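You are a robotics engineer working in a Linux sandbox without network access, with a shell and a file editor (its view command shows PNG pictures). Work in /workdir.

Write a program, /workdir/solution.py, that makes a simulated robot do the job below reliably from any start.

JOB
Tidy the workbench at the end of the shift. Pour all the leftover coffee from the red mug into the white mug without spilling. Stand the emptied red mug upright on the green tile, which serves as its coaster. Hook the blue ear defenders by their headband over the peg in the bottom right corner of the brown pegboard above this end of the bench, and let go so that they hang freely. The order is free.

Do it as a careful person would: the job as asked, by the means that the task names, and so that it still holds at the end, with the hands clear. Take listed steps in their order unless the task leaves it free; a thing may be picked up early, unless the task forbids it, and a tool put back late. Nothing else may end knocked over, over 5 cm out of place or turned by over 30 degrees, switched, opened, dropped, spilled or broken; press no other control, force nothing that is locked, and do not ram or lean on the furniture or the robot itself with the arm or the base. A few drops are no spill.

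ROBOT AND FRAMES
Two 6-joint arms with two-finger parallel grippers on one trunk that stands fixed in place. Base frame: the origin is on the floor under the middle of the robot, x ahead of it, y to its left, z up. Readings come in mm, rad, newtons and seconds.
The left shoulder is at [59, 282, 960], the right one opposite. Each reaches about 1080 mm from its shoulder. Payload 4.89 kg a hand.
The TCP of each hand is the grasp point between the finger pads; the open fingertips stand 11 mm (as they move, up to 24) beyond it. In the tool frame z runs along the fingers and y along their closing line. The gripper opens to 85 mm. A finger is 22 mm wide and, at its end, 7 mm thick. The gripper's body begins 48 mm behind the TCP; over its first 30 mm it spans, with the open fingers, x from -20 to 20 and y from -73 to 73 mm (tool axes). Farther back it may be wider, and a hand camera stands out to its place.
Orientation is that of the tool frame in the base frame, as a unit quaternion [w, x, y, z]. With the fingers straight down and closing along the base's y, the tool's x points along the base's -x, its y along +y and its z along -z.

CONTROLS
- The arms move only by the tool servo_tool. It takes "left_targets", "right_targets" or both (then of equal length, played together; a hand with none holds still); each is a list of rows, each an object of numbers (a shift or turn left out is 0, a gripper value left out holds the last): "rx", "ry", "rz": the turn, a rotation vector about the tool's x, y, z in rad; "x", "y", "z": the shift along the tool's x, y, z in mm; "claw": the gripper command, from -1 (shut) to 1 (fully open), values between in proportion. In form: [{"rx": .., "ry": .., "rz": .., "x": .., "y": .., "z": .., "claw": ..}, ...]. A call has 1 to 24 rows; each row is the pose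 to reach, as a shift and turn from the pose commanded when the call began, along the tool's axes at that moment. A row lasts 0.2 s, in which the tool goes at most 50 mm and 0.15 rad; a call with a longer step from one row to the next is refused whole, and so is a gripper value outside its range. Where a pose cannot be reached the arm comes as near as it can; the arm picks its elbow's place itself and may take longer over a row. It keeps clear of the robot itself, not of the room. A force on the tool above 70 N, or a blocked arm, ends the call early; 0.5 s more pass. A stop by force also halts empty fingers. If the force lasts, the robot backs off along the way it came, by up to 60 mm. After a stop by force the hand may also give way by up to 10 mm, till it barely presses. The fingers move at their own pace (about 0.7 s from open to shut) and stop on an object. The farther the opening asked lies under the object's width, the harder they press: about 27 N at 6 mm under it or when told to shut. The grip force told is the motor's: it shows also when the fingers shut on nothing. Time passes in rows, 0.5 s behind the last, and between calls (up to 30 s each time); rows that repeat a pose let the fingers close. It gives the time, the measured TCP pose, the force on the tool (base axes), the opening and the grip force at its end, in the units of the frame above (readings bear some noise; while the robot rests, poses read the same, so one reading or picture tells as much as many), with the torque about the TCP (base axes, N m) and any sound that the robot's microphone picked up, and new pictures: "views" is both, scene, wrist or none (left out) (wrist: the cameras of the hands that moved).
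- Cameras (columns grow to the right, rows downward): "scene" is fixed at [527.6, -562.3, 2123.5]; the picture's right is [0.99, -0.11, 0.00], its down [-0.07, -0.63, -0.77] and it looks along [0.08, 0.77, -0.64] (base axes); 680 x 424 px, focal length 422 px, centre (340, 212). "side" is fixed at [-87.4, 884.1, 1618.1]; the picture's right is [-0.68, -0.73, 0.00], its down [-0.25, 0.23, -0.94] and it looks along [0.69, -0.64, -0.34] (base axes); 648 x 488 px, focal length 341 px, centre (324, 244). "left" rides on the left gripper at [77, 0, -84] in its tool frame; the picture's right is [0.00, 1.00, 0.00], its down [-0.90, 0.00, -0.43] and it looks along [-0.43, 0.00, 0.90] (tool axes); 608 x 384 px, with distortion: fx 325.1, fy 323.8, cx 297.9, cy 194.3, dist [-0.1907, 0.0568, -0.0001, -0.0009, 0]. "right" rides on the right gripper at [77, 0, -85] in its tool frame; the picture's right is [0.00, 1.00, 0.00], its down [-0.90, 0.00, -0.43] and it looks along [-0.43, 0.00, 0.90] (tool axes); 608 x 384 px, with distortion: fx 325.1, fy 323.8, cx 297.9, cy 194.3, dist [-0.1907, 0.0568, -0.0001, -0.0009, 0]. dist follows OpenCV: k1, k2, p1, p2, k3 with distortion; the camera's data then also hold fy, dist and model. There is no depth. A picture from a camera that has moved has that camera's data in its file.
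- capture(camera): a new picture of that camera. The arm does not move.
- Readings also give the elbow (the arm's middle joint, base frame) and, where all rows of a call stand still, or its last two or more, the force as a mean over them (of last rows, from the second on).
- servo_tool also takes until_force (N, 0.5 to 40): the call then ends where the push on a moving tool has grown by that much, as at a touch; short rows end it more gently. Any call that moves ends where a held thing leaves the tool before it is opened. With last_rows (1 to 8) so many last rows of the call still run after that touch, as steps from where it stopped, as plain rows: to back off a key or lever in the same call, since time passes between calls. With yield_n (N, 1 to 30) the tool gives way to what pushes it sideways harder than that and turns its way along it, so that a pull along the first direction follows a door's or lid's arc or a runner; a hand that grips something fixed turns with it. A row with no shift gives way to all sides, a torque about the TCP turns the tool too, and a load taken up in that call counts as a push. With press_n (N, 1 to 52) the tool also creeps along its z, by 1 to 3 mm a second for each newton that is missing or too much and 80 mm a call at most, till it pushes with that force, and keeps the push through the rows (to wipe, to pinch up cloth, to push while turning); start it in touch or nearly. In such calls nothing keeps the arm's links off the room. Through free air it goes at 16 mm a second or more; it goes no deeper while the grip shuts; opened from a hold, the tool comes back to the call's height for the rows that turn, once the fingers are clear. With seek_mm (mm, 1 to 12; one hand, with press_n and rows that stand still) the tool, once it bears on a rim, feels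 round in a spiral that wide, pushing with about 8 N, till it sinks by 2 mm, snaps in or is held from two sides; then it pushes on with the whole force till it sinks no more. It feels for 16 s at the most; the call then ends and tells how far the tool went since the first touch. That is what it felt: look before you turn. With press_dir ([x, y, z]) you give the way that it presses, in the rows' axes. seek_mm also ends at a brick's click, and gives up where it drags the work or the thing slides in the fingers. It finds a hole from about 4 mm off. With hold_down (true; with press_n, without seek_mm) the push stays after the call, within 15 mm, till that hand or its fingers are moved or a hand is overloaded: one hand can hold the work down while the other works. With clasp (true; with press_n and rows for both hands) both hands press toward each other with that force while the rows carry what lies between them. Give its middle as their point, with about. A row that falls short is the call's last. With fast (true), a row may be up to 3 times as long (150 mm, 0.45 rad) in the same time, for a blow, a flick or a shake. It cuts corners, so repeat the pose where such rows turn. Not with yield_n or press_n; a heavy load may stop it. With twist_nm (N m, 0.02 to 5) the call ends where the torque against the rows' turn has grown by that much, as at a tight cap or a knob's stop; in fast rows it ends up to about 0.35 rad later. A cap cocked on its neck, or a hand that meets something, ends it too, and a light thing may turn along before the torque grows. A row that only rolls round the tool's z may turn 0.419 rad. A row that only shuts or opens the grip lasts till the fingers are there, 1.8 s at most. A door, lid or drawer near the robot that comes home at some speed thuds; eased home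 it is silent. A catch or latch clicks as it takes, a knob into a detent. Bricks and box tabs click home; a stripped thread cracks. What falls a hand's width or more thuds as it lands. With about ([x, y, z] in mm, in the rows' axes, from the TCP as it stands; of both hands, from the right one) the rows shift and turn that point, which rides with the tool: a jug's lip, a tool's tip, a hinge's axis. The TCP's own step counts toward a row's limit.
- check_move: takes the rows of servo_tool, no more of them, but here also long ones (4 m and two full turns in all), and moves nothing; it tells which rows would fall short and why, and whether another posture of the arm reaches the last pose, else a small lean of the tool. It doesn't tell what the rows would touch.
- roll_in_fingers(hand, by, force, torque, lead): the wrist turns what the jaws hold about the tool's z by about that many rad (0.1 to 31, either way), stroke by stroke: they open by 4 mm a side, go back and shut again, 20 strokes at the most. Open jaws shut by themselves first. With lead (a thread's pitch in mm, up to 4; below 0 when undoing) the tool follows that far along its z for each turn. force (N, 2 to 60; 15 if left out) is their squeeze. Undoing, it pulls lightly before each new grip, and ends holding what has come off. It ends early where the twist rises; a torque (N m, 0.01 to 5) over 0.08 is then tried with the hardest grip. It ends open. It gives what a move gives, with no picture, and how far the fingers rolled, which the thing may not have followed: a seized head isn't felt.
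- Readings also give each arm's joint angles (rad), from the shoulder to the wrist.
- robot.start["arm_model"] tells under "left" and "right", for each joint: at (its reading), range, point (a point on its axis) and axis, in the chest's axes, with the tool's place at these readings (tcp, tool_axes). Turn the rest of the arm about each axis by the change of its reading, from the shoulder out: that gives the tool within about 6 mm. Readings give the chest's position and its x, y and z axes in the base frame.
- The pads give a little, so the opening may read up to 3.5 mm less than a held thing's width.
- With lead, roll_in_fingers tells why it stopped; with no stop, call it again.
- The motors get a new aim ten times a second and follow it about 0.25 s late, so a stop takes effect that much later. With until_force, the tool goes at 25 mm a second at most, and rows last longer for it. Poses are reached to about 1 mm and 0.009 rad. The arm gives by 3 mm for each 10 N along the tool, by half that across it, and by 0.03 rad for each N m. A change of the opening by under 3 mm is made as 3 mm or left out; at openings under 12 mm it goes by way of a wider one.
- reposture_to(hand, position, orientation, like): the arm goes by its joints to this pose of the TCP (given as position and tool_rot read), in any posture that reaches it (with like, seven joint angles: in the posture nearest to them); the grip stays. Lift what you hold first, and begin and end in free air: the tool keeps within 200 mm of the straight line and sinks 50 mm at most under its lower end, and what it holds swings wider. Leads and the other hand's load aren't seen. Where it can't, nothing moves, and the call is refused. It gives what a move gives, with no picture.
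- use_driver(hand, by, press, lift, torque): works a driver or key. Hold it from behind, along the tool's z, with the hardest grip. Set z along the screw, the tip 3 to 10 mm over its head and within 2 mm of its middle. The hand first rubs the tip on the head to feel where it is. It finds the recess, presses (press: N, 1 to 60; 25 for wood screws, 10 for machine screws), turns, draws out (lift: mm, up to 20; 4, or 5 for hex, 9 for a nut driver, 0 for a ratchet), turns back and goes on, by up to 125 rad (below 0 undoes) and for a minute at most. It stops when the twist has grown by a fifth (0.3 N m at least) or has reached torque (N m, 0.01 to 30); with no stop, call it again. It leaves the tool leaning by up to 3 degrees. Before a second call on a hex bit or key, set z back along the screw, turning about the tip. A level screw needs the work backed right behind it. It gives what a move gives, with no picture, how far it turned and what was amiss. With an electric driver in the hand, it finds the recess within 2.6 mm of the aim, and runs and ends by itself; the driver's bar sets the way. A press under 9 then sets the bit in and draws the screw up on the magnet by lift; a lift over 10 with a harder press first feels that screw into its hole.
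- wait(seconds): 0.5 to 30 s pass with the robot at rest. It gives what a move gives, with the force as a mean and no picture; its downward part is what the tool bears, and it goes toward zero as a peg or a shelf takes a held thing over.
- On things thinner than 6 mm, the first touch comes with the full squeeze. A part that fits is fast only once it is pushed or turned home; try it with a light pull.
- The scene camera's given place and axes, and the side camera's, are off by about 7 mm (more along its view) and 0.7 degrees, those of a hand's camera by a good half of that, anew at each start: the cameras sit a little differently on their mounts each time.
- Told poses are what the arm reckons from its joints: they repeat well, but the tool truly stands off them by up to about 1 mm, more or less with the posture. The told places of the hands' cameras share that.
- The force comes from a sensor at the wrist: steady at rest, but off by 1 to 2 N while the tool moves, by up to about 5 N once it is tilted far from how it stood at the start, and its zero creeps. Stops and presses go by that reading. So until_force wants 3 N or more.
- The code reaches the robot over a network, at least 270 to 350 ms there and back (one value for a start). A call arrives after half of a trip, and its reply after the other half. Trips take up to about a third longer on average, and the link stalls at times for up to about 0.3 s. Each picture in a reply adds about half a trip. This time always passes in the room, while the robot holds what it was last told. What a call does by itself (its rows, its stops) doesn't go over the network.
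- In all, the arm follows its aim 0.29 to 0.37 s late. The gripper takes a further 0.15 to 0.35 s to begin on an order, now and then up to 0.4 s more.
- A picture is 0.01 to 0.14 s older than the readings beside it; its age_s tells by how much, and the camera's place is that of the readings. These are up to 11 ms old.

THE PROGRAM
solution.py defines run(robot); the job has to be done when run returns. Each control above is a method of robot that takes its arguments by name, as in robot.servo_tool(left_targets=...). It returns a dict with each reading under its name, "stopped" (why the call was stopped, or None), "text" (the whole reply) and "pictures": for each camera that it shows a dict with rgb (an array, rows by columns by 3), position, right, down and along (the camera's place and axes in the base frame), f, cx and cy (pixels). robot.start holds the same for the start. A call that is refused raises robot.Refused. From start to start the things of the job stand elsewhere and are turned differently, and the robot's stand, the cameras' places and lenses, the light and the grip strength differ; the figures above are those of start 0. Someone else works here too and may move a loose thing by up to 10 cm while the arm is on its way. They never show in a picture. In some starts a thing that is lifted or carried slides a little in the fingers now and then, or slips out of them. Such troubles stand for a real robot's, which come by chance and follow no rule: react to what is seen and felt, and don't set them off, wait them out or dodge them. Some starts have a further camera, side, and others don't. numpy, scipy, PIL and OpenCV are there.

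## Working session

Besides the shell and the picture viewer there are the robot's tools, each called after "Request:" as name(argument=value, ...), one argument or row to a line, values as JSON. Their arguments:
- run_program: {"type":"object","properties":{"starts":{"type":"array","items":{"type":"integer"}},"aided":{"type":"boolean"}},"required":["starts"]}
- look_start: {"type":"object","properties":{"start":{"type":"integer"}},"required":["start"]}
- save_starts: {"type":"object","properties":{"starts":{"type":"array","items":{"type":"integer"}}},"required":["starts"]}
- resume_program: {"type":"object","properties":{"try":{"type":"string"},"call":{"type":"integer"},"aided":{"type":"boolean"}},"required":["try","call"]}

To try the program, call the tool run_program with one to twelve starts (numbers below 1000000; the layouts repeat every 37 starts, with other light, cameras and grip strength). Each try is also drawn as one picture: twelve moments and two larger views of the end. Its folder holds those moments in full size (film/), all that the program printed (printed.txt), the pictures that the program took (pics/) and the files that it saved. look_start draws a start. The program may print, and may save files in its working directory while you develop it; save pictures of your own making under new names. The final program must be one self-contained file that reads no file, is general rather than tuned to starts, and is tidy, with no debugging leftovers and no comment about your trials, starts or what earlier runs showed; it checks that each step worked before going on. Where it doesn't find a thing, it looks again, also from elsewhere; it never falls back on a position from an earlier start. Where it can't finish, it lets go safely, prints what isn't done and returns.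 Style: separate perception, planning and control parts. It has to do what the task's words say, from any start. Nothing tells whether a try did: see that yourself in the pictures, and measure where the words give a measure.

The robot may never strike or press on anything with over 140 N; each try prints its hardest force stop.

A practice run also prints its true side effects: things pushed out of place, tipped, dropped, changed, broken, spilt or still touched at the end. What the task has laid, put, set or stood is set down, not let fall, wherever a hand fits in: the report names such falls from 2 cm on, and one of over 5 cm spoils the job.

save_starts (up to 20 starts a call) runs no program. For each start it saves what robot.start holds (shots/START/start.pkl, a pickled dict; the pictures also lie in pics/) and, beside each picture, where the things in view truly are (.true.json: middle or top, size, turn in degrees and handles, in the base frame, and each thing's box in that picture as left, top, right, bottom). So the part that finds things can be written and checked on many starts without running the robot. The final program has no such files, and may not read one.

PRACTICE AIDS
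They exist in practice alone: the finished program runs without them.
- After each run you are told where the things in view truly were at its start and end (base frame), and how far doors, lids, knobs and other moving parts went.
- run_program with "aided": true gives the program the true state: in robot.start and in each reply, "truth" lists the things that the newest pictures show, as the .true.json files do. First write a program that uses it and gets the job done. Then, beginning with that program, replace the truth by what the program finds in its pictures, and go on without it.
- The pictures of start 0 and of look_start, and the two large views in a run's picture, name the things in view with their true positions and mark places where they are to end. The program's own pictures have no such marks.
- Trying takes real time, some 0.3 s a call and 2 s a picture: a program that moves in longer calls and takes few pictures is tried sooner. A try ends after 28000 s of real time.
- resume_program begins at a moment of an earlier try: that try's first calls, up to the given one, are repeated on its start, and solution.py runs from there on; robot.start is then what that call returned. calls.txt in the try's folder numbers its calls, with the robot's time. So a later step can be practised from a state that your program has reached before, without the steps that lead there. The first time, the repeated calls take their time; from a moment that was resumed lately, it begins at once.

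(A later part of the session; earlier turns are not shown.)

View /tmp/m2.png

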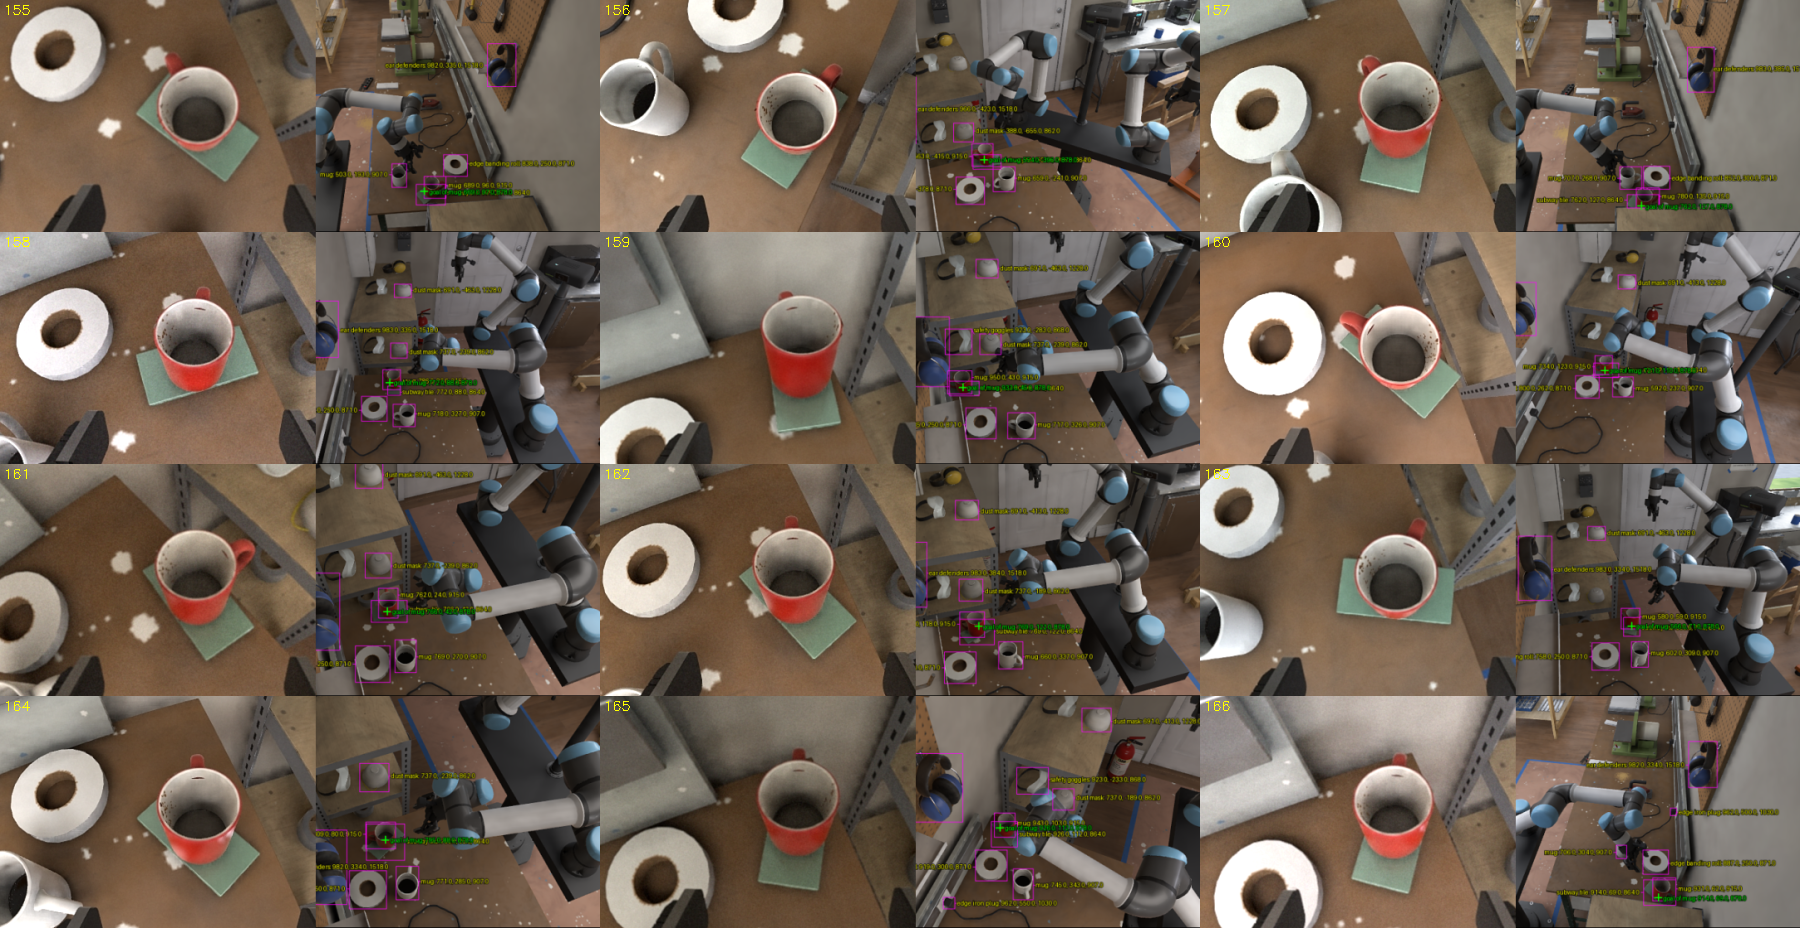

